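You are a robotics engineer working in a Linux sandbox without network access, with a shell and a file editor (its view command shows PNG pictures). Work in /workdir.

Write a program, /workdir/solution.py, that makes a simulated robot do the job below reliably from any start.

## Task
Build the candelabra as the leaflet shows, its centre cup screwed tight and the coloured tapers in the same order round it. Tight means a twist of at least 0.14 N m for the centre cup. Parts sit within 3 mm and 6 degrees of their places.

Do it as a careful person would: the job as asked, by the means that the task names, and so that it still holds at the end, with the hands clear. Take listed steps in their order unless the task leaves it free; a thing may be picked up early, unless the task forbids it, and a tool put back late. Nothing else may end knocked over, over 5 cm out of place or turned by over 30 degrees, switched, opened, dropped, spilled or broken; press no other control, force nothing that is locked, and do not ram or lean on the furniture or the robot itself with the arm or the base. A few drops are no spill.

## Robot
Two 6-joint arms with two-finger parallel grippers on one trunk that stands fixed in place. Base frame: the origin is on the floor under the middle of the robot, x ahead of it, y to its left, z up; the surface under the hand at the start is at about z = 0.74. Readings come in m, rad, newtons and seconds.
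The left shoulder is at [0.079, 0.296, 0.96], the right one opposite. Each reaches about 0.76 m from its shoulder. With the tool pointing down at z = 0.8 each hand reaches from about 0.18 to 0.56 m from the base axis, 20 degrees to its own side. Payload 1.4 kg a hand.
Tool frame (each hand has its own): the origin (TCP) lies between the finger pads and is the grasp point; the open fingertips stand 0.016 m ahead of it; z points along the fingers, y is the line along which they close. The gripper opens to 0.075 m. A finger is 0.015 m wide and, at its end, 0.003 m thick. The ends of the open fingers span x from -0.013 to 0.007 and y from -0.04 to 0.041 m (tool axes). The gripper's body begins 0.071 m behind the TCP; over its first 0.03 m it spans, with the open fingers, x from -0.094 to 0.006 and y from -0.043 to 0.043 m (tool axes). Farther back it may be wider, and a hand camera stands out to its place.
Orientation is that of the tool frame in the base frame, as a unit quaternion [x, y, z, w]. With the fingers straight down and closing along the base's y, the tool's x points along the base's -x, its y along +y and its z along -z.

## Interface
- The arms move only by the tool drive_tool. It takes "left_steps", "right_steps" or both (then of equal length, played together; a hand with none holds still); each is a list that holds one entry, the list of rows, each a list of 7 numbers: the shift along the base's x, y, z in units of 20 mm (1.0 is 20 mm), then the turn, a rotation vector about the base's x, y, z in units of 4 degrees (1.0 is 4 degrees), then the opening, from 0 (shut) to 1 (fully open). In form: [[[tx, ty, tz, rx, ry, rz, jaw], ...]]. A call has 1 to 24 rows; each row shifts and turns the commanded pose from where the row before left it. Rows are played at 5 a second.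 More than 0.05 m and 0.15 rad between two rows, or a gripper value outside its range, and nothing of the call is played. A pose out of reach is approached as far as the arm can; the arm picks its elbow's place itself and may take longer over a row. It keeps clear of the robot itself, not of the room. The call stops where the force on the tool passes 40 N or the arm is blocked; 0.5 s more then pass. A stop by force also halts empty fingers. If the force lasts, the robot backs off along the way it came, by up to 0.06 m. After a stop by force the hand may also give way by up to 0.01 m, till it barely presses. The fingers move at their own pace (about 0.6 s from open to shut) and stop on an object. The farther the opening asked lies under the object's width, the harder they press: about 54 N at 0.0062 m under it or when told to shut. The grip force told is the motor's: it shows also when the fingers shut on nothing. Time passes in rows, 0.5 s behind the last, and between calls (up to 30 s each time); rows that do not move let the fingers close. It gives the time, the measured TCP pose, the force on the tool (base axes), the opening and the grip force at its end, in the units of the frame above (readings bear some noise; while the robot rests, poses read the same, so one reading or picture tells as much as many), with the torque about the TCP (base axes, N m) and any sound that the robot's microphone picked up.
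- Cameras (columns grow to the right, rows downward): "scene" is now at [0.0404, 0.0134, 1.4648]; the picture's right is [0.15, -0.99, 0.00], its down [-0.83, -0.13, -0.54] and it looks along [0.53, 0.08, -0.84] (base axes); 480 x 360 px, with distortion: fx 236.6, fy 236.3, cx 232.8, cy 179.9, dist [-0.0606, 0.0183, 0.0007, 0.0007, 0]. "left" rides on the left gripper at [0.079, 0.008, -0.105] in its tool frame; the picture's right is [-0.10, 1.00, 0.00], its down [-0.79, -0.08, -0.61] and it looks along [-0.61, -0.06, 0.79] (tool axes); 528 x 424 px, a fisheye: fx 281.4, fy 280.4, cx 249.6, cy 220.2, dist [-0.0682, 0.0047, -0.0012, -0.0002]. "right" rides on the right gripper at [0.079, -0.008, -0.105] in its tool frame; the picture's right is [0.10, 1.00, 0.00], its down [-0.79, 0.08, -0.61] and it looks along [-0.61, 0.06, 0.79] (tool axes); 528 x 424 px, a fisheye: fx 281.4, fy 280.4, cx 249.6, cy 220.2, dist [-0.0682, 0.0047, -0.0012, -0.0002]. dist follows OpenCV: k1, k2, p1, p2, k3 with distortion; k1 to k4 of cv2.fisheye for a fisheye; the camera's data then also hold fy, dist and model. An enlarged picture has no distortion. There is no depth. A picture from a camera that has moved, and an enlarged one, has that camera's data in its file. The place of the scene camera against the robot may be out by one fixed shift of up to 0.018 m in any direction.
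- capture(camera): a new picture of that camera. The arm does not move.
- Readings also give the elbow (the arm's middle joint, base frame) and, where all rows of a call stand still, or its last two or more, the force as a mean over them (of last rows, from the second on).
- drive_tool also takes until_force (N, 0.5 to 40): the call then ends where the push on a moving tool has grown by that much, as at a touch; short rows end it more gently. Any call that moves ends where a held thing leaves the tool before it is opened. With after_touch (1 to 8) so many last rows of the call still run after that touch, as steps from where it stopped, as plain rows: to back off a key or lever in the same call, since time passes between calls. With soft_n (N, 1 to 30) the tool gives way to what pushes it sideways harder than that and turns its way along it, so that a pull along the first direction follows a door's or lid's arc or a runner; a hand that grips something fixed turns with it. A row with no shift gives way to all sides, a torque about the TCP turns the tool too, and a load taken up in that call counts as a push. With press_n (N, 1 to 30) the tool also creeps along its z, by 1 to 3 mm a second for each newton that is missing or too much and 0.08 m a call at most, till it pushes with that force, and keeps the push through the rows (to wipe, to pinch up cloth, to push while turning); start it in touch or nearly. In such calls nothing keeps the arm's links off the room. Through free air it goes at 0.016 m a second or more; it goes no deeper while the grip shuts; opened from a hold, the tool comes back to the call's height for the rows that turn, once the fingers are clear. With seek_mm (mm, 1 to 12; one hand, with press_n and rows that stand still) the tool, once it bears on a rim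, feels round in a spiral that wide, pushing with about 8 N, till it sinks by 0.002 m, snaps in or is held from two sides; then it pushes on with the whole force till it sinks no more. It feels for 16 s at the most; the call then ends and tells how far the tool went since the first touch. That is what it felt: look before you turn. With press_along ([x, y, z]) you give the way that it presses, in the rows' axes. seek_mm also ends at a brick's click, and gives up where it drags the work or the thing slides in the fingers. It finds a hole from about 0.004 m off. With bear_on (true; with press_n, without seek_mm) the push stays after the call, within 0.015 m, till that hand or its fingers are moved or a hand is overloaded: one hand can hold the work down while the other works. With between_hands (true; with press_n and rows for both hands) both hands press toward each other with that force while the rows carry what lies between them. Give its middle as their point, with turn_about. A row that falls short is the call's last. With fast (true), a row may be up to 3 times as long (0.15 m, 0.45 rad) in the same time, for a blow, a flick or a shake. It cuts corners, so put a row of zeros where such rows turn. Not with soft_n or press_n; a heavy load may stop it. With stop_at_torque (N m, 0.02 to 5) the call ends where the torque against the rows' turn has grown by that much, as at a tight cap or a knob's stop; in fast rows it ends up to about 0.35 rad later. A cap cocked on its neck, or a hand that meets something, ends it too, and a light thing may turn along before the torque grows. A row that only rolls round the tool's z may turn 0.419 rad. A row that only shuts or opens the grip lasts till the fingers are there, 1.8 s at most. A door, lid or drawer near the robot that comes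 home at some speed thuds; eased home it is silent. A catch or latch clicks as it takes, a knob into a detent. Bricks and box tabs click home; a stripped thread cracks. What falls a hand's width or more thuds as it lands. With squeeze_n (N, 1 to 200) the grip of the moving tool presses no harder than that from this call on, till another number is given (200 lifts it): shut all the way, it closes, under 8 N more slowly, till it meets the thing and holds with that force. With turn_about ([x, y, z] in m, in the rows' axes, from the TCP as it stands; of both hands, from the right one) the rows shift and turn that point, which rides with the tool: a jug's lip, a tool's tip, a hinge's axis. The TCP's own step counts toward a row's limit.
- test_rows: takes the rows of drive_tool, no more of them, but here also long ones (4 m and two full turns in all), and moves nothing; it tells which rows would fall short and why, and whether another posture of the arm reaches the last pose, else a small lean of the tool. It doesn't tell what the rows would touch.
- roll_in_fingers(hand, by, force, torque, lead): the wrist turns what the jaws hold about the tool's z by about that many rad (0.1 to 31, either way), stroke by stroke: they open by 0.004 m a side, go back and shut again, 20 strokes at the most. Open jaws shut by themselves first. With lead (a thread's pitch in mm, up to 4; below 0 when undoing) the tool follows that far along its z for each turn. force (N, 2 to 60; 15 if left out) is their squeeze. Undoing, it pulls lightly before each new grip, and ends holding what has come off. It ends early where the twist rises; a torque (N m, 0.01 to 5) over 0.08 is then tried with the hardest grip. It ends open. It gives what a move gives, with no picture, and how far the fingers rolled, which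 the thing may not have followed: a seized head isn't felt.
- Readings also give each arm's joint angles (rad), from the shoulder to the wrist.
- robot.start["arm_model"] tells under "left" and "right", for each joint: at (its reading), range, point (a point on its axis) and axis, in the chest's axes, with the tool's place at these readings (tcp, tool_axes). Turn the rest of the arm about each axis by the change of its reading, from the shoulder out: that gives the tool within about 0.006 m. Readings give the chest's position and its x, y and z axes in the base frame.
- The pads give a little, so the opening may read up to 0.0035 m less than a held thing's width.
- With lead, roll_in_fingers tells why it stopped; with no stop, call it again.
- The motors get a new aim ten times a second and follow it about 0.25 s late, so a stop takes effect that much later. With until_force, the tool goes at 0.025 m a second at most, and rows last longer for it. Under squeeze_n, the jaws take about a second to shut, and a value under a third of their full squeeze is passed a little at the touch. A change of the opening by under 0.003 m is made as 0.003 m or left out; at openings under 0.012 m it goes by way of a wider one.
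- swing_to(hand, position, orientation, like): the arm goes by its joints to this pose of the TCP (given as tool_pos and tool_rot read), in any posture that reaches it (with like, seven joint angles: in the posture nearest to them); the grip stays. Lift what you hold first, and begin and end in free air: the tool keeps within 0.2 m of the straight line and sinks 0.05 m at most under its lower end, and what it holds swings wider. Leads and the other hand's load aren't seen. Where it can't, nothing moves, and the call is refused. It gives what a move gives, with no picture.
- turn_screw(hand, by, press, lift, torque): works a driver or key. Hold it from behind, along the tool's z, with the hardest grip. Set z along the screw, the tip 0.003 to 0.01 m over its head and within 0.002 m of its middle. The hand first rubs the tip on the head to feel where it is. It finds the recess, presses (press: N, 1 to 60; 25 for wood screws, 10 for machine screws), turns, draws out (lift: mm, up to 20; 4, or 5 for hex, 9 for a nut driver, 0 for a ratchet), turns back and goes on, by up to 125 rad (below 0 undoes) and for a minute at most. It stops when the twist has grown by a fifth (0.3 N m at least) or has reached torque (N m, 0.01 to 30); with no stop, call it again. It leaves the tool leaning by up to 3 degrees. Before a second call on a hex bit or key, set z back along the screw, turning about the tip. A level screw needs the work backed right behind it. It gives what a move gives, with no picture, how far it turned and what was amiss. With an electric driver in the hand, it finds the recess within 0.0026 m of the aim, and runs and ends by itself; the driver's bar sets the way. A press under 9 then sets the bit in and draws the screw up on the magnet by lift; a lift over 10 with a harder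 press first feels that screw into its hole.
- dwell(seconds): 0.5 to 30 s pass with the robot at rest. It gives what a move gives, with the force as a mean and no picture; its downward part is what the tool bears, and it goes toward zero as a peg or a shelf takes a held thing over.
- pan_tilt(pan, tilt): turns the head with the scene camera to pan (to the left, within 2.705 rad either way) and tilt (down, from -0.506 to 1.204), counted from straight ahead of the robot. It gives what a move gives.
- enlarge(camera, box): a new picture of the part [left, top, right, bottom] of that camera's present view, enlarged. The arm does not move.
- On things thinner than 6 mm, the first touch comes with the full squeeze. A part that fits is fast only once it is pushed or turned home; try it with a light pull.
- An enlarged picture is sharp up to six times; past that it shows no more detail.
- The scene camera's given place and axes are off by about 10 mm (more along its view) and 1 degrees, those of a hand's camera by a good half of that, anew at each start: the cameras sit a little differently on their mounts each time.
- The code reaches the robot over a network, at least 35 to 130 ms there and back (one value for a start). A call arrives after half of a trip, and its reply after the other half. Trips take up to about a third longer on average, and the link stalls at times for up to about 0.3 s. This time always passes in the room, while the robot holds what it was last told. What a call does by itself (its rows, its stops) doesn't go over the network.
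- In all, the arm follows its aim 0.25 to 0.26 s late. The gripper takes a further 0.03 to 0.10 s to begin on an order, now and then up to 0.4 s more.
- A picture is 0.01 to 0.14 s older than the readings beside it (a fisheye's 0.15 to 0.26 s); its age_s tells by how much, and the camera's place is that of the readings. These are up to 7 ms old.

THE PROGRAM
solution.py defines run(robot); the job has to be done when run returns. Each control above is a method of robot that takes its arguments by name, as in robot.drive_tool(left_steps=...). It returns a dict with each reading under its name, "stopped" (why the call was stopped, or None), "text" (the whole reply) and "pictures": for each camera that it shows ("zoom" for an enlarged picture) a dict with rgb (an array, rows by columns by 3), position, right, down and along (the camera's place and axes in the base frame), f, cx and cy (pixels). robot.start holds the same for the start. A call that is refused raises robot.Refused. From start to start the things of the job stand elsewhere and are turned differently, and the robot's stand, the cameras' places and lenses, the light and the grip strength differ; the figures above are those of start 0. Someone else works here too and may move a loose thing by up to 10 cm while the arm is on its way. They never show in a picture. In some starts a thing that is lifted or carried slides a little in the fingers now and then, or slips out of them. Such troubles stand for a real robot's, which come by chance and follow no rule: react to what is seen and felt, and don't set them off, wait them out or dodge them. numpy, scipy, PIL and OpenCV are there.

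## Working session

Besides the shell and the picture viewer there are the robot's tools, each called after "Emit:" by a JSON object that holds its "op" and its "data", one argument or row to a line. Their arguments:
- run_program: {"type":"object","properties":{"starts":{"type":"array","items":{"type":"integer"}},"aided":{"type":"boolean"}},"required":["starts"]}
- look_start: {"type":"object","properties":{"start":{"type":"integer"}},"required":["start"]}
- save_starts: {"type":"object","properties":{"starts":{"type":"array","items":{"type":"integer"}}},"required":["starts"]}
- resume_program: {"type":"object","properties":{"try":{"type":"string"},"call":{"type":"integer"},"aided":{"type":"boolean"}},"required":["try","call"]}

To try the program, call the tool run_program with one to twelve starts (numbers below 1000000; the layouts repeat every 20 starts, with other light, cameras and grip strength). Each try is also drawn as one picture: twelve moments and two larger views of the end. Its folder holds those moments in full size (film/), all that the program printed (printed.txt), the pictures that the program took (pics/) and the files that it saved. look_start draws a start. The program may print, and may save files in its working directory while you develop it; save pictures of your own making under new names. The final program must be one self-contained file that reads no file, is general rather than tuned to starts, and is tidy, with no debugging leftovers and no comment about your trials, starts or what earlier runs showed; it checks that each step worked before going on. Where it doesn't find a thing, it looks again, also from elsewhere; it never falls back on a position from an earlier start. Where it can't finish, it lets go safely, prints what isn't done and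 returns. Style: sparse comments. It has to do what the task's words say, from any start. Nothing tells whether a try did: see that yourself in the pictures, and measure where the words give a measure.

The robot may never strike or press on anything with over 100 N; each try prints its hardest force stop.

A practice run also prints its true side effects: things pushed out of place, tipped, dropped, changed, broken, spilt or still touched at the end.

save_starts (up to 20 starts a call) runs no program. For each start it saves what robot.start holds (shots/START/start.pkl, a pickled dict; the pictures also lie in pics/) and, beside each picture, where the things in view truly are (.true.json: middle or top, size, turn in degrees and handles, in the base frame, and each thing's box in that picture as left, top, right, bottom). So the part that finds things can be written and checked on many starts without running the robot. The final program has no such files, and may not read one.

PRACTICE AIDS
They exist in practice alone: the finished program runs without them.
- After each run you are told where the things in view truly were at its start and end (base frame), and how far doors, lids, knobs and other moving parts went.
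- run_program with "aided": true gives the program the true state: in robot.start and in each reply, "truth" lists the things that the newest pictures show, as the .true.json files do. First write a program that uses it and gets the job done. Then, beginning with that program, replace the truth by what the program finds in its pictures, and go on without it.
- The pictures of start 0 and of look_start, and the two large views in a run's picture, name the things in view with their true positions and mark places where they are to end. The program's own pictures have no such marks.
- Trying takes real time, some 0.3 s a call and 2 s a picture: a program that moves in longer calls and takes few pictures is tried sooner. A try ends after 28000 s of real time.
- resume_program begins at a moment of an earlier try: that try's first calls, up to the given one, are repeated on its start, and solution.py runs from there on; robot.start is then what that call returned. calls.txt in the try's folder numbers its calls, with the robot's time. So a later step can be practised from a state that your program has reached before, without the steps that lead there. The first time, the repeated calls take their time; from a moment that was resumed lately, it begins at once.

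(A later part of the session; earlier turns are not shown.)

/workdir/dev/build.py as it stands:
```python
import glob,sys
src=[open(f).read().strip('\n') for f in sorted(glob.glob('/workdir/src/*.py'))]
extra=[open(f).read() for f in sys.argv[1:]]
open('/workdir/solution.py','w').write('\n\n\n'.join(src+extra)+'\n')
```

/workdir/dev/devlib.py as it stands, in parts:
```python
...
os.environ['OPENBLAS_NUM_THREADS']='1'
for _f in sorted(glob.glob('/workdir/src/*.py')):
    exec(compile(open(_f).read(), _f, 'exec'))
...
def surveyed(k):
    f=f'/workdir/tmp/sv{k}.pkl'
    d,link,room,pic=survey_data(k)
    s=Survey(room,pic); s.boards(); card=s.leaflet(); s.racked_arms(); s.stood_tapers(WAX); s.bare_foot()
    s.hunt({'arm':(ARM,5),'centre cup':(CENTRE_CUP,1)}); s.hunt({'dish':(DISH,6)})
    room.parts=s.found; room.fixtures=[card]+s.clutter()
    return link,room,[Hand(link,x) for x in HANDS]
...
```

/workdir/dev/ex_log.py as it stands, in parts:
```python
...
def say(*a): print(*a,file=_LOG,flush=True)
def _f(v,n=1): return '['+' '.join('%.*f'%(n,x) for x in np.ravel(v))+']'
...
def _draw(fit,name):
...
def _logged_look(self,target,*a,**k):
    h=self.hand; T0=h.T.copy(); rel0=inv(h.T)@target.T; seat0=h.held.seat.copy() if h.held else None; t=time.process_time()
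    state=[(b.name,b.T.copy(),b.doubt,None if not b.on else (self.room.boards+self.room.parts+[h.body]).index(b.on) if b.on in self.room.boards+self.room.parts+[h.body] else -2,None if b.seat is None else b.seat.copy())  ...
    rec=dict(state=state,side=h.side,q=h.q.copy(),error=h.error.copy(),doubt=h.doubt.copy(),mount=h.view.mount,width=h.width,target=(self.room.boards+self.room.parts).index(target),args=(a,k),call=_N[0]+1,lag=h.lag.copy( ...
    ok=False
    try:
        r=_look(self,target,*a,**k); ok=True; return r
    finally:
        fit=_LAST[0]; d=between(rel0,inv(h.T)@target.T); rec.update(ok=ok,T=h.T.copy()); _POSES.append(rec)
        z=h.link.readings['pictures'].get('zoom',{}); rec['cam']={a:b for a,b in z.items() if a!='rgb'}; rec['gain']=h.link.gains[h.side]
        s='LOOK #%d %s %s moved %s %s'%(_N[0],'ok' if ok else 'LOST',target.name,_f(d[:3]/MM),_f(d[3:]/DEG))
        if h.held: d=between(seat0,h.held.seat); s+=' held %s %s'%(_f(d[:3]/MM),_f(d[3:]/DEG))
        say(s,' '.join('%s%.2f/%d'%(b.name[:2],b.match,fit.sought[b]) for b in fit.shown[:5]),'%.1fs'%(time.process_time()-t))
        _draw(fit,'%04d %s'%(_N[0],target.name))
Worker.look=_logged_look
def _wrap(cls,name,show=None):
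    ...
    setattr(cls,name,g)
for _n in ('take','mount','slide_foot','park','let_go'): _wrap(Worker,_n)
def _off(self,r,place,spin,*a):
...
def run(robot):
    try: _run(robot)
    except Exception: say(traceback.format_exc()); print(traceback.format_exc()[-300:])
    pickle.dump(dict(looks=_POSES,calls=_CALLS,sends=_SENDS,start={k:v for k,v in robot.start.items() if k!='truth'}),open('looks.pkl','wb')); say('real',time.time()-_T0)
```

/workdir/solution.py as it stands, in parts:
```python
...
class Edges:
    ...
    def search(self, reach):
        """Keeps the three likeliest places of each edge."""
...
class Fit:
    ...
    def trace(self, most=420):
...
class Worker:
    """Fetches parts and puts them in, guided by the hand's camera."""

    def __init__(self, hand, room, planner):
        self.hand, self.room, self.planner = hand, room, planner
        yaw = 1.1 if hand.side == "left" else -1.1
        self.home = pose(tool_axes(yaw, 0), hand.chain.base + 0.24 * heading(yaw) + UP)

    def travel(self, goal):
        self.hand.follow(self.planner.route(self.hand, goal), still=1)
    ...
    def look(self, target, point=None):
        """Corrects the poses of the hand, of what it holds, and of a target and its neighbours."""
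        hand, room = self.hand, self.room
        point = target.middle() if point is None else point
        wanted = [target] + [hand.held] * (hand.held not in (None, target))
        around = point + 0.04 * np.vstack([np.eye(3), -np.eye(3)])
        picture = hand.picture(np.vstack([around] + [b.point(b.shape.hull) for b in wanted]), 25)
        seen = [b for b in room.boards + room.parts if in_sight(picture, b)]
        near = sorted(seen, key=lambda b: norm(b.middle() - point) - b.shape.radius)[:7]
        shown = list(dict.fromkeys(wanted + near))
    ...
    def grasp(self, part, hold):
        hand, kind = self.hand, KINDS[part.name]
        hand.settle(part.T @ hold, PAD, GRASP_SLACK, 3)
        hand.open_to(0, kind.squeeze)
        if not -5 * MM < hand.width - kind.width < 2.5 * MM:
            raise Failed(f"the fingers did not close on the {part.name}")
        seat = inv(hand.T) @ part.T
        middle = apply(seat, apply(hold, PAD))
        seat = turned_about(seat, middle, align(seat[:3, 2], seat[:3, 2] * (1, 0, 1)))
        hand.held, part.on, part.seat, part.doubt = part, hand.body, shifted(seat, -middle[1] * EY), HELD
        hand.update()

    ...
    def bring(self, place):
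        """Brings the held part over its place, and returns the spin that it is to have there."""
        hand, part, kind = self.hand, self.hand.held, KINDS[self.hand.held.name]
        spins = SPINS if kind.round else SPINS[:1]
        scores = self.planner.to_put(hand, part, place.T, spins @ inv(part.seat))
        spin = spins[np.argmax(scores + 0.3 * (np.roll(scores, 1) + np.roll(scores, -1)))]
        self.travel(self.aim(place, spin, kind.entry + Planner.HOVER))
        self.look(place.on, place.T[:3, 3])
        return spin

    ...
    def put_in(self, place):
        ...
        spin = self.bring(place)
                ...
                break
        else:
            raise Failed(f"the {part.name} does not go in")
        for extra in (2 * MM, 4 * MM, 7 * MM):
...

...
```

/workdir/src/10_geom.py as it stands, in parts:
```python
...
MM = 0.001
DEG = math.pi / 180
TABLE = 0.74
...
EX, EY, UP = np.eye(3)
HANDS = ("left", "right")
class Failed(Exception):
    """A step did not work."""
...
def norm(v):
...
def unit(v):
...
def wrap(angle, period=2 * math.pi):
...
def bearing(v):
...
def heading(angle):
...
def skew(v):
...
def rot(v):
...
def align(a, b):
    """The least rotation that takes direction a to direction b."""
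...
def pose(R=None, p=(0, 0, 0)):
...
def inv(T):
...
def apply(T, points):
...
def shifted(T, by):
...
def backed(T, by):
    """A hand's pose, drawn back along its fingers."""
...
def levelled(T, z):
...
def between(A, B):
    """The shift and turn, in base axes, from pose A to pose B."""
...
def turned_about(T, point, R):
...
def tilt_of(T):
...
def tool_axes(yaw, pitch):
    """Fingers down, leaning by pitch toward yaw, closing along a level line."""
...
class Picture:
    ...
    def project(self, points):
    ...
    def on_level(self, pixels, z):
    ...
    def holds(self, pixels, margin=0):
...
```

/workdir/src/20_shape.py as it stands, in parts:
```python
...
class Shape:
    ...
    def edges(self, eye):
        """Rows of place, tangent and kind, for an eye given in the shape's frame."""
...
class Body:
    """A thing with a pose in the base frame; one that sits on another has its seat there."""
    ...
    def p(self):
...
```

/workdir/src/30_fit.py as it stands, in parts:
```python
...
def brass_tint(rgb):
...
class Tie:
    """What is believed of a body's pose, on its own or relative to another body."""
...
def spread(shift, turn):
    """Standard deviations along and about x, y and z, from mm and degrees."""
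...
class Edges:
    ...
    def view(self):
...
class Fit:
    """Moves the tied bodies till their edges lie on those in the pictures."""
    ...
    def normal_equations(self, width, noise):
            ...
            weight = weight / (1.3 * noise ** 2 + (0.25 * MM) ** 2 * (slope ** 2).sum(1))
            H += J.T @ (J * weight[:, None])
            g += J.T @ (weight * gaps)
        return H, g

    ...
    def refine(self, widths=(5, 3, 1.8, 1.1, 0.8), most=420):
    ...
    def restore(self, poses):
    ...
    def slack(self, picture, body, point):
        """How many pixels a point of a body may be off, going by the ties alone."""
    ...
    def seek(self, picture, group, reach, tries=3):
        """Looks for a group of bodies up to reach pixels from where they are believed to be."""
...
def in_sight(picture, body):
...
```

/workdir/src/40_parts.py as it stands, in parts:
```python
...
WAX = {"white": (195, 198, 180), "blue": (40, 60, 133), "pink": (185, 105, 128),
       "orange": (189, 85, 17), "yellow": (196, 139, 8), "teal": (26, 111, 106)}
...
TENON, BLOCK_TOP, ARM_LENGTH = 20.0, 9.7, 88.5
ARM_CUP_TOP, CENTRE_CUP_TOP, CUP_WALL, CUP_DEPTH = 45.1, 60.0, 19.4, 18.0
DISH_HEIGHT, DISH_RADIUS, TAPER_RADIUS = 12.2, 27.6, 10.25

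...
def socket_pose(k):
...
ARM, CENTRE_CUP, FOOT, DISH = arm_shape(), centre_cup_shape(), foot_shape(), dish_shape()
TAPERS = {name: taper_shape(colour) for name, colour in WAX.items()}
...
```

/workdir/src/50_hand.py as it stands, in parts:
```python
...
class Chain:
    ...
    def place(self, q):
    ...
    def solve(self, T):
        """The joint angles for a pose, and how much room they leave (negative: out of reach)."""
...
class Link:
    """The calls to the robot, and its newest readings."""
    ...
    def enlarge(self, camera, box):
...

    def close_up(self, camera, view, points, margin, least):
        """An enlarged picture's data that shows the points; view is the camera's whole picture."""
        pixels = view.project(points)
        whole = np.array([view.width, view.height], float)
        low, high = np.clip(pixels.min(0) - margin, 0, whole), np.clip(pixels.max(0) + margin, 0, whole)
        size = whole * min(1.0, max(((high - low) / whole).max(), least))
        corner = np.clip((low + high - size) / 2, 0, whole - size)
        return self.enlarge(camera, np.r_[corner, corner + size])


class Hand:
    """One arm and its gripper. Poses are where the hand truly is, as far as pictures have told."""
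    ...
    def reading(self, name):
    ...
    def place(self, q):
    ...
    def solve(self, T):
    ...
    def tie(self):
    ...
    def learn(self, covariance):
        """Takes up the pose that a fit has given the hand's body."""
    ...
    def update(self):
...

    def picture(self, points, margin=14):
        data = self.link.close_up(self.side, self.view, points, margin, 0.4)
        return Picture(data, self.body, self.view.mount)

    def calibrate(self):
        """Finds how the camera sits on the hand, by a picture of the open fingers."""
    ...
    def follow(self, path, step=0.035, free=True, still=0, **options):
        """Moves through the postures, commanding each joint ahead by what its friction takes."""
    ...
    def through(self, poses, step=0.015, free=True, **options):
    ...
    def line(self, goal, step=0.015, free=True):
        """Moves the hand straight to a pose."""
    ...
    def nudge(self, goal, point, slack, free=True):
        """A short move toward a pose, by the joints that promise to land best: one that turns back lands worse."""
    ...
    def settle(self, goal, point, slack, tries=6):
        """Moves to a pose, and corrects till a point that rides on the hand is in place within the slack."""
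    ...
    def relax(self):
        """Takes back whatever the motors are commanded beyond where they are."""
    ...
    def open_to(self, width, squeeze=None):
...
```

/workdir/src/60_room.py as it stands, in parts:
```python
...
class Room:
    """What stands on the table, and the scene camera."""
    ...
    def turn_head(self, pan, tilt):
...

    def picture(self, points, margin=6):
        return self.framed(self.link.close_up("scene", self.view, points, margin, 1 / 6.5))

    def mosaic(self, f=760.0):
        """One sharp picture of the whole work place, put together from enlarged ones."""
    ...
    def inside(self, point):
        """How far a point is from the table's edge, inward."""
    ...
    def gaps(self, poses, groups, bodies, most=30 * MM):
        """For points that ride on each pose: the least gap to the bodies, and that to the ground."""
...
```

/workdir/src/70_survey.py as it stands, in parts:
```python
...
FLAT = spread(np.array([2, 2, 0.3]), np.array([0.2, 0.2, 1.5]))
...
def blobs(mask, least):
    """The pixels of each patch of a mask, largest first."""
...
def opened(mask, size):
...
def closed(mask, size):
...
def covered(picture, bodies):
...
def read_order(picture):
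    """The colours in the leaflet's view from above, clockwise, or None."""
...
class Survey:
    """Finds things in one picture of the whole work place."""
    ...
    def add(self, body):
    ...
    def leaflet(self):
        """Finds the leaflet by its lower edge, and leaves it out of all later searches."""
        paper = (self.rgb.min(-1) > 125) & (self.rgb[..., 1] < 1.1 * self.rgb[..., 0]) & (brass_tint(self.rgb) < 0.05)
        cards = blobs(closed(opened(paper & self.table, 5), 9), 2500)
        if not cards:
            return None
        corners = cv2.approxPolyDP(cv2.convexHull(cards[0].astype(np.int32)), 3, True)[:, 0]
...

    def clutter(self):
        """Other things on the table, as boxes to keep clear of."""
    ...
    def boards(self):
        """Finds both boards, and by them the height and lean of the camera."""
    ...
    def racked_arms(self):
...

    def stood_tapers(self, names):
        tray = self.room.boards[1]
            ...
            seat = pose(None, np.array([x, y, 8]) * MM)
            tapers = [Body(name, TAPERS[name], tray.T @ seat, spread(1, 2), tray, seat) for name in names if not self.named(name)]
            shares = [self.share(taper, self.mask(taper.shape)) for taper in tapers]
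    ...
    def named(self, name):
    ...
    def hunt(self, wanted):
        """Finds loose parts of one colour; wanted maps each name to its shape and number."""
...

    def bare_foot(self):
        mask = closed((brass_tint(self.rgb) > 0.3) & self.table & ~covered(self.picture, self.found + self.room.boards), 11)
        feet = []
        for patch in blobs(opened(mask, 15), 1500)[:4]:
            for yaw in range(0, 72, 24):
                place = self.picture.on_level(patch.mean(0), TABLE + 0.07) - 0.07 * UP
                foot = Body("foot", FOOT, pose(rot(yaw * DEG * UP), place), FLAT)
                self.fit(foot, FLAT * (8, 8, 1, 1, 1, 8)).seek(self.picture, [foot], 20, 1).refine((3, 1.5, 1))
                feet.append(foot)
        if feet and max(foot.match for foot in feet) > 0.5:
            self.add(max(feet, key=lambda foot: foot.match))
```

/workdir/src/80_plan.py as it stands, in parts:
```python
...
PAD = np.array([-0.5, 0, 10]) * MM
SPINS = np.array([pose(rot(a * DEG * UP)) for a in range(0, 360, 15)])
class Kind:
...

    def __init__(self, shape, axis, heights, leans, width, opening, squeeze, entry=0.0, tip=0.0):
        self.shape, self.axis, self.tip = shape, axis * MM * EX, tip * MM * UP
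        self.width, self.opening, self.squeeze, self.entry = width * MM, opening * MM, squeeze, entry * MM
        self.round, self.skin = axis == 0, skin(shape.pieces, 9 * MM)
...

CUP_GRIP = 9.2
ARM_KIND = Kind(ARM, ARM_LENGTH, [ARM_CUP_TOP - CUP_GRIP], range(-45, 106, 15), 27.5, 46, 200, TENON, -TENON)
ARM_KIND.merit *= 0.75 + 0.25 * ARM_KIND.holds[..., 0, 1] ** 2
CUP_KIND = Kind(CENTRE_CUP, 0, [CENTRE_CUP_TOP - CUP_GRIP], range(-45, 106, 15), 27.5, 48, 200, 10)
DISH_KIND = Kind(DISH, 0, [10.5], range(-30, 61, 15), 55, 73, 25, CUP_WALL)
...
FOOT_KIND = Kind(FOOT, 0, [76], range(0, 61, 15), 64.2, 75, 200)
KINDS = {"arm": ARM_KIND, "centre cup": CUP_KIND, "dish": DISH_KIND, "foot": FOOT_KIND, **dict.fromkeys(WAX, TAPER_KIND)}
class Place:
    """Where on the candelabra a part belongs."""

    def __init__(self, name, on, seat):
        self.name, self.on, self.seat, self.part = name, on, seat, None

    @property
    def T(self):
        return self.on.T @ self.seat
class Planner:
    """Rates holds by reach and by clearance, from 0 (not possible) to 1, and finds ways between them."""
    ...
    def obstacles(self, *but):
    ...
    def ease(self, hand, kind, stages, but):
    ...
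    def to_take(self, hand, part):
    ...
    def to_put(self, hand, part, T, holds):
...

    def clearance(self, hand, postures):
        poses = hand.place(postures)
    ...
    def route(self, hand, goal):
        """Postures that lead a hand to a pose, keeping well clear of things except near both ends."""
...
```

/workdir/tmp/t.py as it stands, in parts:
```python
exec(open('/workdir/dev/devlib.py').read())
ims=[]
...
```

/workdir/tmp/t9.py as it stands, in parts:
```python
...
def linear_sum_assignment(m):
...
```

```bash
cd /workdir; python3 - <<'E'
def sub(f,a,b):
    s=open('/workdir/src/'+f).read(); assert s.count(a)==1,(f,a,s.count(a)); open('/workdir/src/'+f,'w').write(s.replace(a,b))
sub('30_fit.py','''            H += J.T @ (J * weight[:, None])
            g += J.T @ (weight * gaps)
''','''            # A whole outline may show a little wider or narrower than it is.
            outward = weight * edges.side
            swell = J.T @ outward
            loose = outward @ edges.side + 1 / (0.04 + (0.08 * MM) ** 2 * (slope ** 2).sum(1).mean())
            H += J.T @ (J * weight[:, None]) - np.outer(swell, swell) / loose
            g += J.T @ (weight * gaps) - swell * (outward @ gaps) / loose
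''')
sub('50_hand.py','''    def close_up(self, camera, view, points, margin, least):
        """An enlarged picture's data that shows the points; view is the camera's whole picture."""
        pixels = view.project(points)
        whole = np.array([view.width, view.height], float)
        low, high = np.clip(pixels.min(0) - margin, 0, whole), np.clip(pixels.max(0) + margin, 0, whole)
        size = whole * min(1.0, max(((high - low) / whole).max(), least))
        corner = np.clip((low + high - size) / 2, 0, whole - size)
        return self.enlarge(camera, np.r_[corner, corner + size])
''','''    def close_up(self, camera, view, points, margin, least, most):
        """An enlarged picture's data that shows the points, or at least the first; view is the whole picture."""
        pixels = view.project(points)
        whole = np.array([view.width, view.height], float)
        low, high = np.clip(pixels.min(0) - margin, 0, whole), np.clip(pixels.max(0) + margin, 0, whole)
        size = whole * np.clip(((high - low) / whole).max(), least, most)
        corner = np.clip((low + high - size) / 2, pixels[0] - 0.8 * size, pixels[0] - 0.2 * size)
        corner = np.clip(corner, 0, whole - size)
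        return self.enlarge(camera, np.r_[corner, corner + size])
''')
sub('50_hand.py','''    def picture(self, points, margin=14):
        data = self.link.close_up(self.side, self.view, points, margin, 0.4)
''','''    def picture(self, points, margin):
        data = self.link.close_up(self.side, self.view, points, margin, 0.4, 0.6)
''')
sub('60_room.py','''    def picture(self, points, margin=6):
        return self.framed(self.link.close_up("scene", self.view, points, margin, 1 / 6.5))''','''    def picture(self, points):
        return self.framed(self.link.close_up("scene", self.view, points, 6, 1 / 6.5, 1))''')
sub('40_parts.py','''DISH_HEIGHT, DISH_RADIUS''','''CUP_SEAT, THREAD, PITCH = 100.6, 5.0, 1.25
DISH_HEIGHT, DISH_RADIUS''')
sub('80_plan.py','''    def __init__(self, shape, axis, heights, leans, width, opening, squeeze, entry=0.0, tip=0.0):
        self.shape, self.axis, self.tip = shape, axis * MM * EX, tip * MM * UP
''','''    def __init__(self, shape, axis, heights, leans, width, opening, squeeze, entry=0.0, tip=0.0, rest=0.0):
        self.shape, self.axis, self.tip, self.rest = shape, axis * MM * EX, tip * MM * UP, rest * MM
''')
sub('80_plan.py','27.5, 48, 200, 10)','27.5, 48, 200, 10, rest=THREAD)')
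sub('80_plan.py','''    """Where on the candelabra a part belongs."""

    def __init__(self, name, on, seat):
        self.name, self.on, self.seat, self.part = name, on, seat, None

    @property
''','''    """Where a part belongs, on the part of another place."""

    def __init__(self, name, base=None, seat=None):
        self.name, self.base, self.seat, self.part = name, base, seat, None

    @property
    def on(self):
        return self.base.part

    @property
''')
sub('80_plan.py','''    def clearance(self, hand, postures):''','''    def stroke(self, hand, cup):
        """The longest clockwise turn that a hand can give the cup: its angle and its first hold."""
        P = cup.T @ CUP_KIND.holds[3:6]
        good = self.ease(hand, CUP_KIND, [P, shifted(P, 8 * MM * UP)], [cup]) > 0.35
        runs = np.cumprod([np.roll(good, i, 1) for i in range(len(SPINS) - 4)], 0).sum(0)
        best = np.unravel_index((runs * np.array([[1], [0.9], [0.8]])).argmax(), runs.shape)
        return (runs[best] - 1) * 2 * math.pi / len(SPINS), CUP_KIND.holds[3:6][best]

    def clearance(self, hand, postures):''')
E
cat > src/85_work.py <<'E'
# ---------------------------------------------------------------- what one hand does

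SEATED = spread(0.5, 2.5)
JUST_PUT = spread(np.array([0.5, 0.5, 2.5]), 3)
GRASP_SLACK, ENTRY_SLACK = spread(np.array([1.8, 1.8, 1.2]), 2.5), spread(np.array([0.7, 0.7, 2]), 1.3)
TIGHT = 0.35  # N m as read, of which the wrist's friction may be 0.15


def root_of(body):
    return root_of(body.on) if body.on else body


def grip_doubt(seat):
    """How a part may have moved in the fingers, in its own axes: mostly it swivels between the pads."""
    lever = np.eye(6)
    lever[:3, 3:] = -skew(seat[:3, 3] - PAD)
    lever = np.kron(np.eye(2), seat[:3, :3].T) @ lever
    return lever @ np.diag(spread(1.2, np.array([1.5, 3, 1.5])) ** 2) @ lever.T


class Worker:
    """Fetches parts and puts them in, guided by the hand's camera."""

    def __init__(self, hand, room, planner):
        self.hand, self.room, self.planner = hand, room, planner
        yaw = 1.1 if hand.side == "left" else -1.1
        self.home = pose(tool_axes(yaw, 0), hand.chain.base + 0.24 * heading(yaw) + UP)

    def travel(self, goal):
        self.hand.follow(self.planner.route(self.hand, goal), still=1)

    def parked(self):
        return norm(self.hand.body.p - self.home[:3, 3]) < 0.04

    def park(self):
        if not self.parked():
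            self.travel(self.home)

    def look(self, target, point=None):
        """Corrects the poses of the hand, of what it holds, and of a target and its neighbours."""
        hand = self.hand
        wanted = [target] + [hand.held] * (hand.held not in (None, target))
        framed = [b.point(b.shape.hull) for b in (wanted if point is None else wanted[1:])]
        point = target.middle() if point is None else point
        picture = hand.picture(np.vstack([point, point + 0.04 * np.eye(3), point - 0.04 * np.eye(3)] + framed), 25)
        lost = self.locate(picture, wanted, point, 1) and self.locate(picture, wanted, point, 4)
        if lost:
            raise Failed(f"the {lost.name} is not where it was expected")

    def locate(self, picture, wanted, point, widen):
        """Fits the bodies round a point to a picture; returns one of the wanted ones if it was not found."""
        hand, room, target = self.hand, self.room, wanted[0]
        seen = [b for b in room.boards + room.parts if in_sight(picture, b)]
        near = sorted(seen, key=lambda b: norm(b.middle() - point) - b.shape.radius)[:7]
        shown = list(dict.fromkeys(wanted + near))
        roots = {root_of(b) for b in shown}
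        tied = [b for b in room.boards + room.parts if root_of(b) in roots]
        ties = {b: Tie(b, b.doubt, b.on, b.seat) for b in tied} | {hand.body: hand.tie()}
        for body in (hand.held, root_of(target)):
            if body in room.parts:
                ties[body].weight /= widen ** 2
        fit = Fit([picture], shown, list(ties.values()), seen + [hand.body])
        before = {b: b.T for b in ties}
        reach = {b: np.clip(3 * fit.slack(picture, b, b.middle()), 16, 130) for b in wanted}
        standing = [b for b in shown if b is not hand.held]
        rigid = Fit([picture], standing, [ties[b] for b in (hand.body, hand.held) if b], fit.others)
        rigid.seek(picture, standing, reach[target], 4).refine((3, 2), 200)
        for body in wanted:
            if body is hand.held or body.match < 0.6:
                fit.seek(picture, [body], min(reach[body], 40 * widen), 2)
        fit.refine((3, 2, 1.2, 0.8))
        lost = next((b for b in wanted if b.match < 0.42 or fit.found[b] < 25), None)
        for body, T in before.items():
            if lost or body in room.parts and not body.on and body.seat is None and body is not target:
                body.T = T
        if not lost:
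            at = fit.slot[hand.body]
            hand.learn(fit.covariance[at, at])
            for body in tied:
                if body.name == "foot" and not body.on:
                    body.seat, body.doubt = levelled(body.T, TABLE), FLAT
        return lost

    def take(self, part, hold):
        hand = self.hand
        hand.jaw = KINDS[part.name].opening / 0.075
        self.travel(backed(part.T @ hold, Planner.STANDOFF))
        self.look(part)
        hand.line(backed(part.T @ hold, 28 * MM))
        self.look(part)
        self.grasp(part, hold)

    def grasp(self, part, hold):
        hand, kind = self.hand, KINDS[part.name]
        hand.settle(part.T @ hold, PAD, GRASP_SLACK, 3)
        hand.open_to(0, kind.squeeze)
        if not kind.fits(hand.width):
            hand.open_to(kind.opening)
            raise Failed(f"the fingers did not close on the {part.name}")
        seat = inv(hand.T) @ part.T
        middle = apply(seat, apply(hold, PAD))
        seat = shifted(turned_about(seat, middle, align(seat[:3, 2], seat[:3, 2] * (1, 0, 1))), -middle[1] * EY)
        hand.held, part.on, part.seat, part.doubt = part, hand.body, seat, grip_doubt(seat)
        hand.update()

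    def lift(self):
        hand = self.hand
        hand.line(shifted(hand.T, Planner.RISE * UP), 0.008)
        self.look(hand.held)

    def let_go(self, doubt, on=None, seat=None):
        hand, part = self.hand, self.hand.held
        hand.relax()
        hand.held, part.on, part.seat, part.doubt = None, on, seat, doubt
        hand.open_to(KINDS[part.name].opening)

    def draw_back(self):
        hand = self.hand
        poses = np.array([backed(hand.T, by * MM) for by in range(5, 56, 5)])
        hand.through(poses[:max(4, np.cumprod(hand.solve(poses)[1] > 0.02).sum())])

    def slide_foot(self, foot, hold, goal):
        self.take(foot, hold)
        try:
            self.hand.line(goal @ inv(foot.seat), 0.012, False)
        finally:
            self.let_go(FLAT * (3, 3, 1, 1, 1, 3))
        foot.T = foot.seat = levelled(foot.T, TABLE)
        self.draw_back()
        self.look(foot)

    def bring(self, place):
        """Brings the held part over its place, and returns the spin that it is to have there."""
        hand, part, kind = self.hand, self.hand.held, KINDS[self.hand.held.name]
        spins = SPINS if kind.round else SPINS[:1]
        scores = self.planner.to_put(hand, part, place.T, spins @ inv(part.seat))
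        if not scores.any():
            raise Failed(f"the {part.name} can't be put in as it is held")
        spin = spins[np.argmax(scores * (1 + 0.3 * (np.roll(scores, 1) + np.roll(scores, -1))))]
        self.travel(shifted(place.T @ spin, (kind.entry + Planner.HOVER) * UP) @ inv(part.seat))
        self.look(place.on, place.T[:3, 3])
        return spin

    def lower(self, place, spin, height, free=True):
        """Takes the held part to a height over its place; tells how far aside its tip is, how high, and its lean."""
        hand, part = self.hand, self.hand.held
        goal, tip = shifted(place.T @ spin, height * UP) @ inv(part.seat), KINDS[part.name].tip
        if free:
            hand.settle(goal, apply(part.seat, tip), ENTRY_SLACK)
        else:
            hand.nudge(goal, apply(part.seat, tip), ENTRY_SLACK * (1, 1, 0.5, 1, 1, 1), False)
        self.look(place.on, place.T[:3, 3])
        away = apply(inv(place.T @ spin), part.point(tip)) - tip
        return norm(away[:2]), away[2], norm(between(place.T @ spin, part.T)[3:])

    def put_in(self, place):
        hand, part, kind = self.hand, self.hand.held, KINDS[self.hand.held.name]
        spin = self.bring(place)
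        # Pictures tell least along the line of sight, so later tries aim nearer and farther.
        sight = unit((place.T[:3, 3] - hand.view.T[:3, 3]) * (1, 1, 0)) @ place.T[:3, :3]
        for beyond in (0, 0, 1.3, -1.3, 0, 2.6, -2.6):
            aim = shifted(spin, beyond * MM * sight)
            for _ in range(3):
                aside, _, lean = self.lower(place, aim, kind.entry + 4 * MM)
                if aside < 1.0 * MM and lean < 1.8 * DEG:
                    break
            if self.lower(place, aim, kind.entry - 6 * MM, False)[1] < kind.entry - 2.5 * MM:
                break
        else:
            raise Failed(f"the {part.name} does not go in")
        for extra in (2 * MM, 4 * MM, 7 * MM):
            if self.lower(place, aim, kind.rest - extra, False)[1] < kind.rest + 1.2 * MM:
                break
        return spin

    def mount(self, place):
        """Puts the held part in; if it does not sit right then, it stays a loose part."""
        part, kind = self.hand.held, KINDS[self.hand.held.name]
        seat = shifted(place.seat @ self.put_in(place), kind.rest * UP)
        self.let_go(JUST_PUT, place.on, seat)
        self.draw_back()
        self.look(part)
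        off = between(place.on.T @ seat, part.T)
        if norm(off[:3]) < 2.8 * MM and norm(off[3:5]) < 5 * DEG:
            place.part, part.doubt = part, SEATED
        else:
            part.seat = inv(place.on.T) @ part.T

    def circle(self, foot, T, angle, step=0.035, free=False, **options):
        """Takes the hand from a pose round the foot's axis, as along the thread."""
        angles = np.linspace(0, angle, int(abs(angle) / 0.15) + 2)[1:]
        poses = [shifted(turned_about(T, foot.p, rot(a * UP)), a / (2 * math.pi) * PITCH * MM * UP) for a in angles]
        self.hand.through(poses, step, free, **options)

    def twist(self, foot, angle, step=0.035, **options):
        """Turns the held cup clockwise on its stud, bearing down a little."""
        cup = self.hand.held
        upright = shifted(turned_about(cup.T, cup.p, align(cup.T[:3, 2], UP)), (foot.p - cup.p) * (1, 1, 0) - 2 * MM * UP)
        self.circle(foot, upright @ inv(cup.seat), -angle, step, **options)

    def wind(self, place, span):
        """One stroke with the held cup; tells whether that has made it tight."""
        hand, cup, foot = self.hand, self.hand.held, place.on
        count = math.ceil(span / (75 * DEG))
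        for _ in range(count):
            try:
                self.twist(foot, span / count, 0.035 if (cup.p - place.T[:3, 3])[2] > 0.7 * MM else 0.011, stop_at_torque=0.2)
                met = hand.reading("torque")[2] > 0.25
            except Stopped:
                met = True
            foot.doubt = FLAT * (1, 1, 1, 1, 1, 4)
            self.look(foot, place.T[:3, 3])
            if met:
                for lead in (2, 2, 3, 3, 4, 5, 6):
                    self.twist(foot, lead * DEG)
                    if hand.reading("torque")[2] > TIGHT:
                        return True
                return False
        return False

    def screw(self, place):
        hand, cup, foot = self.hand, place.part, place.on
        span, hold = self.planner.stroke(hand, cup)
        self.take(cup, hold)
        for _ in range(int(7 * 2 * math.pi / span) + 3):
            start = hand.T
            try:
                tight = self.wind(place, span)
            finally:
                seat = pose(None, (0, 0, (cup.p - foot.p)[2]))
                self.let_go(JUST_PUT, foot, seat)
            hold = inv(foot.T @ seat) @ cup.T @ hold
            turned = (0.3 - between(start, hand.T)[5]) % (2 * math.pi) - 0.3
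            cup.T = foot.T @ seat
            if tight:
                break
            self.circle(foot, shifted(cup.T @ hold, 3 * MM * UP), turned, free=True)
            hold = pose(rot(turned * UP)) @ hold
            self.look(cup)
            self.grasp(cup, hold)
E
echo
```

```text
(no output)
```

```bash
cd /workdir; python3 - <<'E'
def sub(f,a,b):
    s=open('/workdir/src/'+f).read(); assert s.count(a)==1,(f,a,s.count(a)); open('/workdir/src/'+f,'w').write(s.replace(a,b))
s=open('src/85_work.py').read()
s=s[:s.index('    def screw(self')]+'''    def screw(self, place):
        hand, cup, foot = self.hand, place.part, place.on
        facing = levelled(cup.T, 0)[:3, :3]
        span, hold = self.planner.stroke(hand, cup)
        hand.jaw = CUP_KIND.opening / 0.075
        self.travel(backed(cup.T @ hold, 22 * MM))
        for _ in range(int(7 * 2 * math.pi / span) + 3):
            self.look(cup)
            self.grasp(cup, hold)
            try:
                tight = self.wind(place, span)
            finally:
                cup.T = pose(facing, (*foot.p[:2], cup.p[2]))
                T = cup.T
                self.let_go(JUST_PUT, foot, inv(foot.T) @ T)
            if tight:
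                break
            start = shifted(cup.T @ hold, 3 * MM * UP)
            turned = wrap(bearing(start[:3, 1]) - bearing(hand.T[:3, 1]) - span / 2) + span / 2
            self.circle(foot, turned_about(start, foot.p, rot(-turned * UP)), turned, free=True)
        self.draw_back()
        if not tight or (cup.p - place.T[:3, 3])[2] > 1.8 * MM:
            raise Failed("the centre cup does not screw down")
        cup.seat, cup.doubt = shifted(cup.seat, place.seat[:3, 3] - cup.seat[:3, 3]), SEATED
'''
s=s.replace('''                cup.T = pose(facing, (*foot.p[:2], cup.p[2]))
                T = cup.T
                self.let_go(JUST_PUT, foot, inv(foot.T) @ T)
''','''                self.let_go(JUST_PUT, foot, inv(foot.T) @ pose(facing, (*foot.p[:2], cup.p[2])))
                cup.T = foot.T @ cup.seat
''')
open('src/85_work.py','w').write(s)
sub('80_plan.py',"[P, shifted(P, 8 * MM * UP)], [cup]) > 0.35","[P, backed(P, 22 * MM)], [cup]) > 0.3")
sub('80_plan.py','''CUP_GRIP = 9.2
''','''CUP_GRIP = 9.2
''')
sub('80_plan.py','''

CUP_GRIP''','''
    def fits(self, width):
        return -5 * MM < width - self.width < 2.5 * MM


CUP_GRIP''')
sub('70_survey.py','''    def bare_foot(self):
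        mask = closed((brass_tint(self.rgb) > 0.3) & self.table & ~covered(self.picture, self.found + self.room.boards), 11)
        feet = []
        for patch in blobs(opened(mask, 15), 1500)[:4]:
            for yaw in range(0, 72, 24):
                place = self.picture.on_level(patch.mean(0), TABLE + 0.07) - 0.07 * UP
                foot = Body("foot", FOOT, pose(rot(yaw * DEG * UP), place), FLAT)
                self.fit(foot, FLAT * (8, 8, 1, 1, 1, 8)).seek(self.picture, [foot], 20, 1).refine((3, 1.5, 1))
                feet.append(foot)
        if feet and max(foot.match for foot in feet) > 0.5:
            self.add(max(feet, key=lambda foot: foot.match))''','''    def candelabra(self, foot, members):
        """Finds the foot with what was built on it, and keeps the members that are still there."""
        mask = closed((brass_tint(self.rgb) > 0.3) & self.table & ~covered(self.picture, self.room.boards), 11)
        hubs = [self.picture.on_level(patch.mean(0), TABLE + 0.07) - 0.07 * UP for patch in blobs(opened(mask, 15), 1200)[:4]]
        yaws = range(0, 360, 18) if members else range(0, 72, 24)
        starts = [foot.T] * bool(members) + [pose(rot(yaw * DEG * UP) @ foot.T[:3, :3], hub) for yaw in yaws for hub in hubs]
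        seats = [inv(body.on.T) @ body.T for body in members]
        results = []
        for start in starts:
            foot.T = levelled(start, TABLE)
            for body, seat in zip(members, seats):
                body.T = body.on.T @ seat
            ties = [Tie(foot, FLAT * (8, 8, 1, 1, 1, 8))] + [Tie(body, spread(0.2, 0.4), body.on) for body in members]
            fit = Fit([self.picture], [foot] + members, ties, self.room.boards)
            fit.seek(self.picture, fit.shown, 24, 1).refine((3, 1.5, 1), 200)
            results.append((fit.match, fit.poses()))
            if members and fit.match > 0.58:
                break
        match, poses = max(results, key=lambda result: result[0], default=(0, None))
        if match < 0.45:
            raise Failed("the foot is not in sight")
        fit.restore(poses)
        foot.seat, foot.doubt = levelled(foot.T, TABLE), FLAT
        self.add(foot)
        for body in members:
            hidden = covered(self.picture, [b for b in [foot] + members if b.shape.tint is not body.shape.tint])
            shown = covered(self.picture, [body]) & ~hidden
            if body.on in self.found and (self.mask(body.shape) & shown).sum() > 0.25 * (shown.sum() - 150):
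                self.add(body)''')
E
cat > src/90_job.py <<'E'
# ---------------------------------------------------------------- the job

def raised(z, x=0.0):
    return pose(None, np.array([x, 0, z]) * MM)


class Job:
    def __init__(self, robot):
        self.link = Link(robot)
        self.room = Room(self.link)
        self.planner = Planner(self.room)
        self.workers = [Worker(Hand(self.link, side), self.room, self.planner) for side in HANDS]
        self.foot = Body("foot", FOOT, pose(None, TABLE * UP))
        base = Place("foot")
        base.part = self.foot
        self.arms = [Place("arm", base, socket_pose(k)) for k in range(5)]
        self.centre = Place("centre cup", base, raised(CUP_SEAT))
        self.dishes = [Place("dish", arm, raised(ARM_CUP_TOP - CUP_WALL, ARM_LENGTH)) for arm in self.arms]
        self.dishes.append(Place("dish", self.centre, raised(CENTRE_CUP_TOP - CUP_WALL)))
        self.white = Place("white", self.centre, raised(CENTRE_CUP_TOP - CUP_DEPTH))
        self.tapers = [Place(None, arm, raised(ARM_CUP_TOP - CUP_DEPTH, ARM_LENGTH)) for arm in self.arms]
        self.places = self.arms + [self.centre] + self.dishes + [self.white] + self.tapers
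        self.tight = False

    def members(self):
        return [place.part for place in self.places if place.part]

    def prepare(self):
        for worker in self.workers:
            worker.hand.follow([worker.hand.solve(worker.home)[0]], still=1)
            worker.hand.calibrate()
        self.room.turn_head(0.1, 0.95)

    def read_leaflet(self, card):
        for along, up in ((0.06, 0.05), (0.06, 0.08), (0.03, 0.04), (0.1, 0.06), (0.01, 0.07)):
            order = read_order(self.room.picture(card.point([(0.015, along, up)])))
            if order:
                # The sockets count counter-clockwise.
                for place, name in zip(self.tapers, order[::-1]):
                    place.name = name
                return
        raise Failed("the leaflet can't be read")

    def survey(self):
        """Finds everything anew with the scene camera."""
        room = self.room
        for worker in self.workers:
            worker.park()
        held = [worker.hand.held for worker in self.workers if worker.hand.held]
        survey = Survey(room, room.mosaic())
        survey.boards()
        card = survey.leaflet()
        if not self.tapers[0].name:
            self.read_leaflet(card)
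        survey.candelabra(self.foot, self.members())
        for place in self.places:
            place.part = place.part if place.part in survey.found else None
        survey.found += held
        survey.racked_arms()
        survey.stood_tapers()
        survey.hunt({"arm": (ARM, 5), "centre cup": (CENTRE_CUP, 1)})
        survey.hunt({"dish": (DISH, 6)})
        for name, shape in TAPERS.items():
            survey.hunt({name: (shape, 1)})
        room.parts, room.fixtures = survey.found, [card] + survey.clutter()

    def place_foot(self):
        """Slides the bare foot to where both hands reach all round it."""
        room, foot = self.room, self.foot
        rim = np.array([(*(0.075 * heading(a))[:2], z) for a in np.arange(0, 6.3, 0.15) for z in (0.006, 0.02)])
        spots = sorted(itertools.product(np.arange(0.3, 0.5, 0.01), np.arange(-0.02, 0.13, 0.01)),
                       key=lambda spot: spot[0] + 0.7 * abs(spot[1] - 0.06))
        for spot in spots:
            goal = pose(foot.T[:3, :3], (*spot, TABLE))
            way = [pose(None, p) for p in np.linspace(foot.p, goal[:3, 3], 20)[3:]]
            things, ground = room.gaps(way, [rim], self.planner.obstacles(foot))
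            if room.inside(spot) > 0.09 and things.min() > 0.012 and ground.min() > 0.003:
                break
        if norm(goal[:3, 3] - foot.p) < 0.025:
            return
        scores = np.array([self.planner.to_take(w.hand, foot) * self.planner.to_put(w.hand, foot, goal, FOOT_KIND.holds)
                           for w in self.workers]) * FOOT_KIND.merit
        best = np.unravel_index(scores.argmax(), scores.shape)
        self.use(self.workers[best[0]]).slide_foot(foot, FOOT_KIND.holds[best[1:]], goal)

    def use(self, worker):
        for other in self.workers:
            if other is not worker:
                other.park()
        return worker

    def next_move(self, empty):
        """Picks a worker, a part, its hold and its place: awkward parts and far places first."""
        loose = [b for b in self.room.parts if b.name in [place.name for place in empty] and b not in self.members()]
        loose = [b for b in loose if root_of(b) is self.foot] or loose
        if not loose:
            raise Failed(f"no {empty[0].name} was found")
        options = [self.planner.moves(worker.hand, loose, empty) for worker in self.workers]
        scores = np.array([scores * (0.7 if worker.parked() else 1) for worker, (scores, _) in zip(self.workers, options)])
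        moves = []
        for i, j in zip(*linear_sum_assignment(-np.log(scores.max(0) + 1e-3))):
            k = scores[:, i, j].argmax()
            worker, score = self.workers[k], scores[k, i, j]
            urge = 1 + (tilt_of(loose[i].T) > 20 * DEG) + norm((empty[j].T[:3, 3] - worker.hand.chain.base)[:2])
            if score > 0.03:
                moves.append((urge * (score > 0.2) + 0.01 * score, worker, loose[i], options[k][1][i, j], empty[j]))
        if not moves:
            raise Failed(f"no hand can bring the {loose[0].name} to its place")
        return max(moves, key=lambda move: move[0])[1:]

    def fill(self, places):
        for _ in range(len(places) + 4):
            empty = [place for place in places if not place.part]
            if not empty:
                return
            worker = next((w for w in self.workers if w.hand.held), None)
            if worker:
                place = worker.place_for(empty)
            else:
                worker, part, hold, place = self.next_move(empty)
                self.use(worker).take(part, hold)
                worker.lift()
            worker.mount(place)
        raise Failed(f"the {empty[0].name} does not sit right")

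    def build(self):
        if not self.members() and not any(worker.hand.held for worker in self.workers):
            self.place_foot()
        self.fill(self.arms)
        self.fill([self.centre])
        if not self.tight:
            worker = max(self.workers, key=lambda w: self.planner.stroke(w.hand, self.centre.part)[0] * (0.7 if w.parked() else 1))
            self.use(worker).screw(self.centre)
            self.tight = True
        self.fill(self.dishes)
        self.fill([self.white])
        self.fill(self.tapers)

    def undone(self):
        return [f"{place.name or 'taper'} not in place" for place in self.places if not place.part] + ["centre cup not tight"] * (not self.tight)

    def run(self):
        self.prepare()
        for _ in range(12):
            try:
                for worker in self.workers:
                    worker.recover()
                self.survey()
                if not self.undone():
                    print("The candelabra is built.")
                    return
                self.build()
            except Failed as trouble:
                print(f"Trouble: {trouble}.")
        print("Not done:", ", ".join(self.undone()))


def run(robot):
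    Job(robot).run()
E
python3 - <<'E'
def sub(f,a,b):
    s=open('/workdir/src/'+f).read(); assert s.count(a)==1,(f,a,s.count(a)); open('/workdir/src/'+f,'w').write(s.replace(a,b))
sub('70_survey.py',"def stood_tapers(self, names):","def stood_tapers(self):")
sub('70_survey.py',"for name in names if not self.named(name)]","for name in WAX if not self.named(name)]")
sub('70_survey.py',"        cards = blobs(closed(opened(paper & self.table, 5), 9), 2500)\n        if not cards:\n            return None","        cards = blobs(closed(opened(paper & self.table, 5), 9), 2500)\n        if not cards:\n            raise Failed(\"the leaflet is not in sight\")")
sub('85_work.py','''    def bring(self, place):''','''    def recover(self):
        """After trouble: forgets a part that has left the fingers, and gets clear of things."""
        hand, part = self.hand, self.hand.held
        if part and not KINDS[part.name].fits(hand.width):
            self.room.parts.remove(part)
            self.let_go(None)
        if self.parked() or self.planner.clearance(hand, hand.q[None])[0][0] > 15 * MM:
            return
        if hand.held:
            hand.line(shifted(hand.T, Planner.RISE * UP), 0.008)
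        else:
            self.draw_back()

    def place_for(self, empty):
        """The best of the empty places for the part in the hand."""
        part = self.hand.held
        holds = (SPINS if KINDS[part.name].round else SPINS[:1]) @ inv(part.seat)
        return max((place for place in empty if place.name == part.name),
                   key=lambda place: self.planner.to_put(self.hand, part, place.T, holds).max())

    def bring(self, place):''')
s=open('dev/devlib.py').read()
s=s.replace("s.racked_arms(); s.stood_tapers(WAX); s.bare_foot()","s.candelabra(Body('foot',FOOT,np.eye(4)),[]); s.racked_arms(); s.stood_tapers()")
open('dev/devlib.py','w').write(s)
E
cat tmp/t.py | head -30
```

```text
exec(open('/workdir/dev/devlib.py').read())
ims=[]
for k in K12:
    d,link,room,pic=survey_data(k); t0=time.time(); T0=room.head.T.copy()
    s=Survey(room,pic); s.boards(); card=s.leaflet(); t1=time.time(); s.racked_arms(); s.stood_tapers(WAX); s.bare_foot(); t2=time.time()
    s.hunt({'arm':(ARM,5),'centre cup':(CENTRE_CUP,1)}); t3=time.time(); s.hunt({'dish':(DISH,6)}); t4=time.time()
    print(k,'t %.1f %.1f %.1f %.1f'%(t1-t0,t2-t1,t3-t2,t4-t3),card.p.round(2),[(c.p.round(2),c.shape.solids[0][1].round(2)) for c in s.clutter()],len(s.found),' '.join('%s%.2f'%(b.name[:2],b.match) for b in s.found if b.match<.7))
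    tr=truth(k); E=[]
    for t in tr:
        c=np.array(t['centre']); cand=[b for b in s.found if b.name.split()[0] in t['name']]
        if not cand: continue
        loc={'arm':[.051,0,.013],'foot':[0,0,.054],'dish':[0,0,.0063]}
        ps=[b.point(loc.get(b.name,[0,0,.058])) for b in cand]; i=np.argmin([norm(p-c) for p in ps]); E.append(np.r_[ps[i]-c,tilt_of(cand[i].T)/DEG-t['tilt']])
    E=np.array(E)*[1e3,1e3,1e3,1]; print('   mean',E.mean(0).round(1),'maxdev',np.abs(E-E.mean(0)).max(0).round(1))
    ims.append(overlay(pic,s.found+room.boards,(),1))
pack(ims[:6],'tmp/a.png'); pack(ims[6:],'tmp/b.png')
```

```bash
cd /workdir; python3 - <<'E'
def sub(f,a,b):
    s=open('/workdir/'+f).read(); assert s.count(a)==1,(f,a,s.count(a)); open('/workdir/'+f,'w').write(s.replace(a,b))
sub('src/90_job.py',"        survey.found += held\n","        self.tight &= bool(self.centre.part)\n        for body in held:\n            survey.add(body)\n")
sub('tmp/t.py',"s.racked_arms(); s.stood_tapers(WAX); s.bare_foot()","s.candelabra(Body('foot',FOOT,np.eye(4)),[]); s.racked_arms(); s.stood_tapers()")
sub('dev/ex_log.py',"for _n in ('take','mount','slide_foot','park','let_go'): _wrap(Worker,_n)","""for _n in ('take','mount','slide_foot','screw','recover'): _wrap(Worker,_n)
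_wrap(Worker,'mount',lambda s,r,p:'RESULT %s %s %s'%(p.name,'ok' if p.part else 'CROOKED',_f(between(p.part.on.T@p.part.seat,p.part.T)/np.repeat([MM,DEG],3)) if p.part else ''))
_wrap(Worker,'twist',lambda s,r,foot,a,*k:'%.0f z %.2f yaw %.1f tq %.2f'%(a/DEG,(s.hand.held.p[2]-foot.p[2])/MM,bearing(foot.T[:3,0])/DEG,s.hand.reading('torque')[2]))
_wrap(Job,'next_move',lambda s,r,*a:'%s %s at %s tilt %.0f lean %.0f -> %s'%(r[0].hand.side,r[1].name,_f(r[1].p,3),tilt_of(r[1].T)/DEG,180-tilt_of(r[2])/DEG,_f(r[3].T[:3,3],3)))
_mosaic=Room.mosaic; _MOS=[]
def _m(self,*a):
    p=_mosaic(self,*a); _MOS.append(p); cv2.imwrite('m%04d.png'%_N[0],p.rgb[...,::-1]); _SURVEYS.append(dict(call=_N[0],f=p.f,centre=p.centre,mount=p.mount,head=self.head.T.copy(),parts=[(b.name,b.T.copy(),b.on and b.on.name) for b in self.parts])); return p
Room.mosaic=_m; _SURVEYS=[]
_survey=Job.survey
def _s(self):
    t=time.process_time(); _survey(self); pic=_MOS[-1]; fit=Fit([pic],self.room.parts,[],self.room.boards); fit.trace()
    for e in fit.edges: e.search(3)
    _draw(fit,'%04d survey'%_N[0]); _SURVEYS[-1]['found']=[(b.name,b.T.copy(),b.on and b.on.name) for b in self.room.parts]
    say('SURVEY call %d found %d members %d foot %s %.0f  %.0fs'%(_N[0],len(self.room.parts),len(self.members()),_f(self.foot.p,3),bearing(self.foot.T[:3,0])/DEG,time.process_time()-t),[p.name for p in self.tapers])
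Job.survey=_s
_print=print
def print(*a):
    say('PRINT',*a,'call',_N[0]); _print(*[str(x)[:70] for x in a])""")
sub('dev/ex_log.py',"dict(looks=_POSES,","dict(surveys=_SURVEYS,looks=_POSES,")
sub('dev/ex_log.py',"print(traceback.format_exc()[-300:])","_print(traceback.format_exc()[-200:])")
sub('dev/ex_log.py',"        _draw(fit,'%04d %s'%(_N[0],target.name))","        if not ok or len(_POSES)%3==0: _draw(fit,'%04d %s'%(_N[0],target.name))")
E
python3 tmp/t.py 2>&1 | grep mean | cut -c1-100; python3 dev/build.py dev/ex_log.py; python3 -m pyflakes solution.py 2>&1 | head; df -h /workdir | tail -1; du -sh runs
```

```text
   mean [ 3.5 -1.9 -0.1  0. ] maxdev [2.8 1.3 1.6 1.3]
   mean [14.2  2.9 -0.  -0.2] maxdev [4.8 2.8 1.6 1.8]
   mean [-3.7 -8.8 -0.2 -0.1] maxdev [13.2  4.5  2.1  1.6]
   mean [ 4.7 12.6  0.2  0.2] maxdev [7.9 2.6 3.8 4.4]
   mean [-4.6 -8.9 -0.  -0.1] maxdev [4.1 3.9 1.6 1.3]
   mean [-0.2  3.9  0.1  0.1] maxdev [1.4 1.9 2.3 1.6]
   mean [12.5  2.8 -0.1  0.1] maxdev [0.9 1.3 1.7 1.6]
   mean [-10.7   2.7  -0.2   0.1] maxdev [2.8 1.6 1.4 0.9]
   mean [-13.  -10.2  -0.1   0. ] maxdev [5.2 3.2 1.3 2. ]
   mean [ 9.1  7.6 -0.2  0. ] maxdev [3.9 1.6 1.5 2.2]
   mean [-0.9 -9.4 -0.1  0.4] maxdev [2.7 2.7 2.3 3.8]
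   mean [ 9.2  2.1  0.1 -0.2] maxdev [5.9 3.6 1.8 1.6]
python3.13: No module named pyflakes
/dev/vda        252G  1.9G   80G   3% /
437M	runs
```

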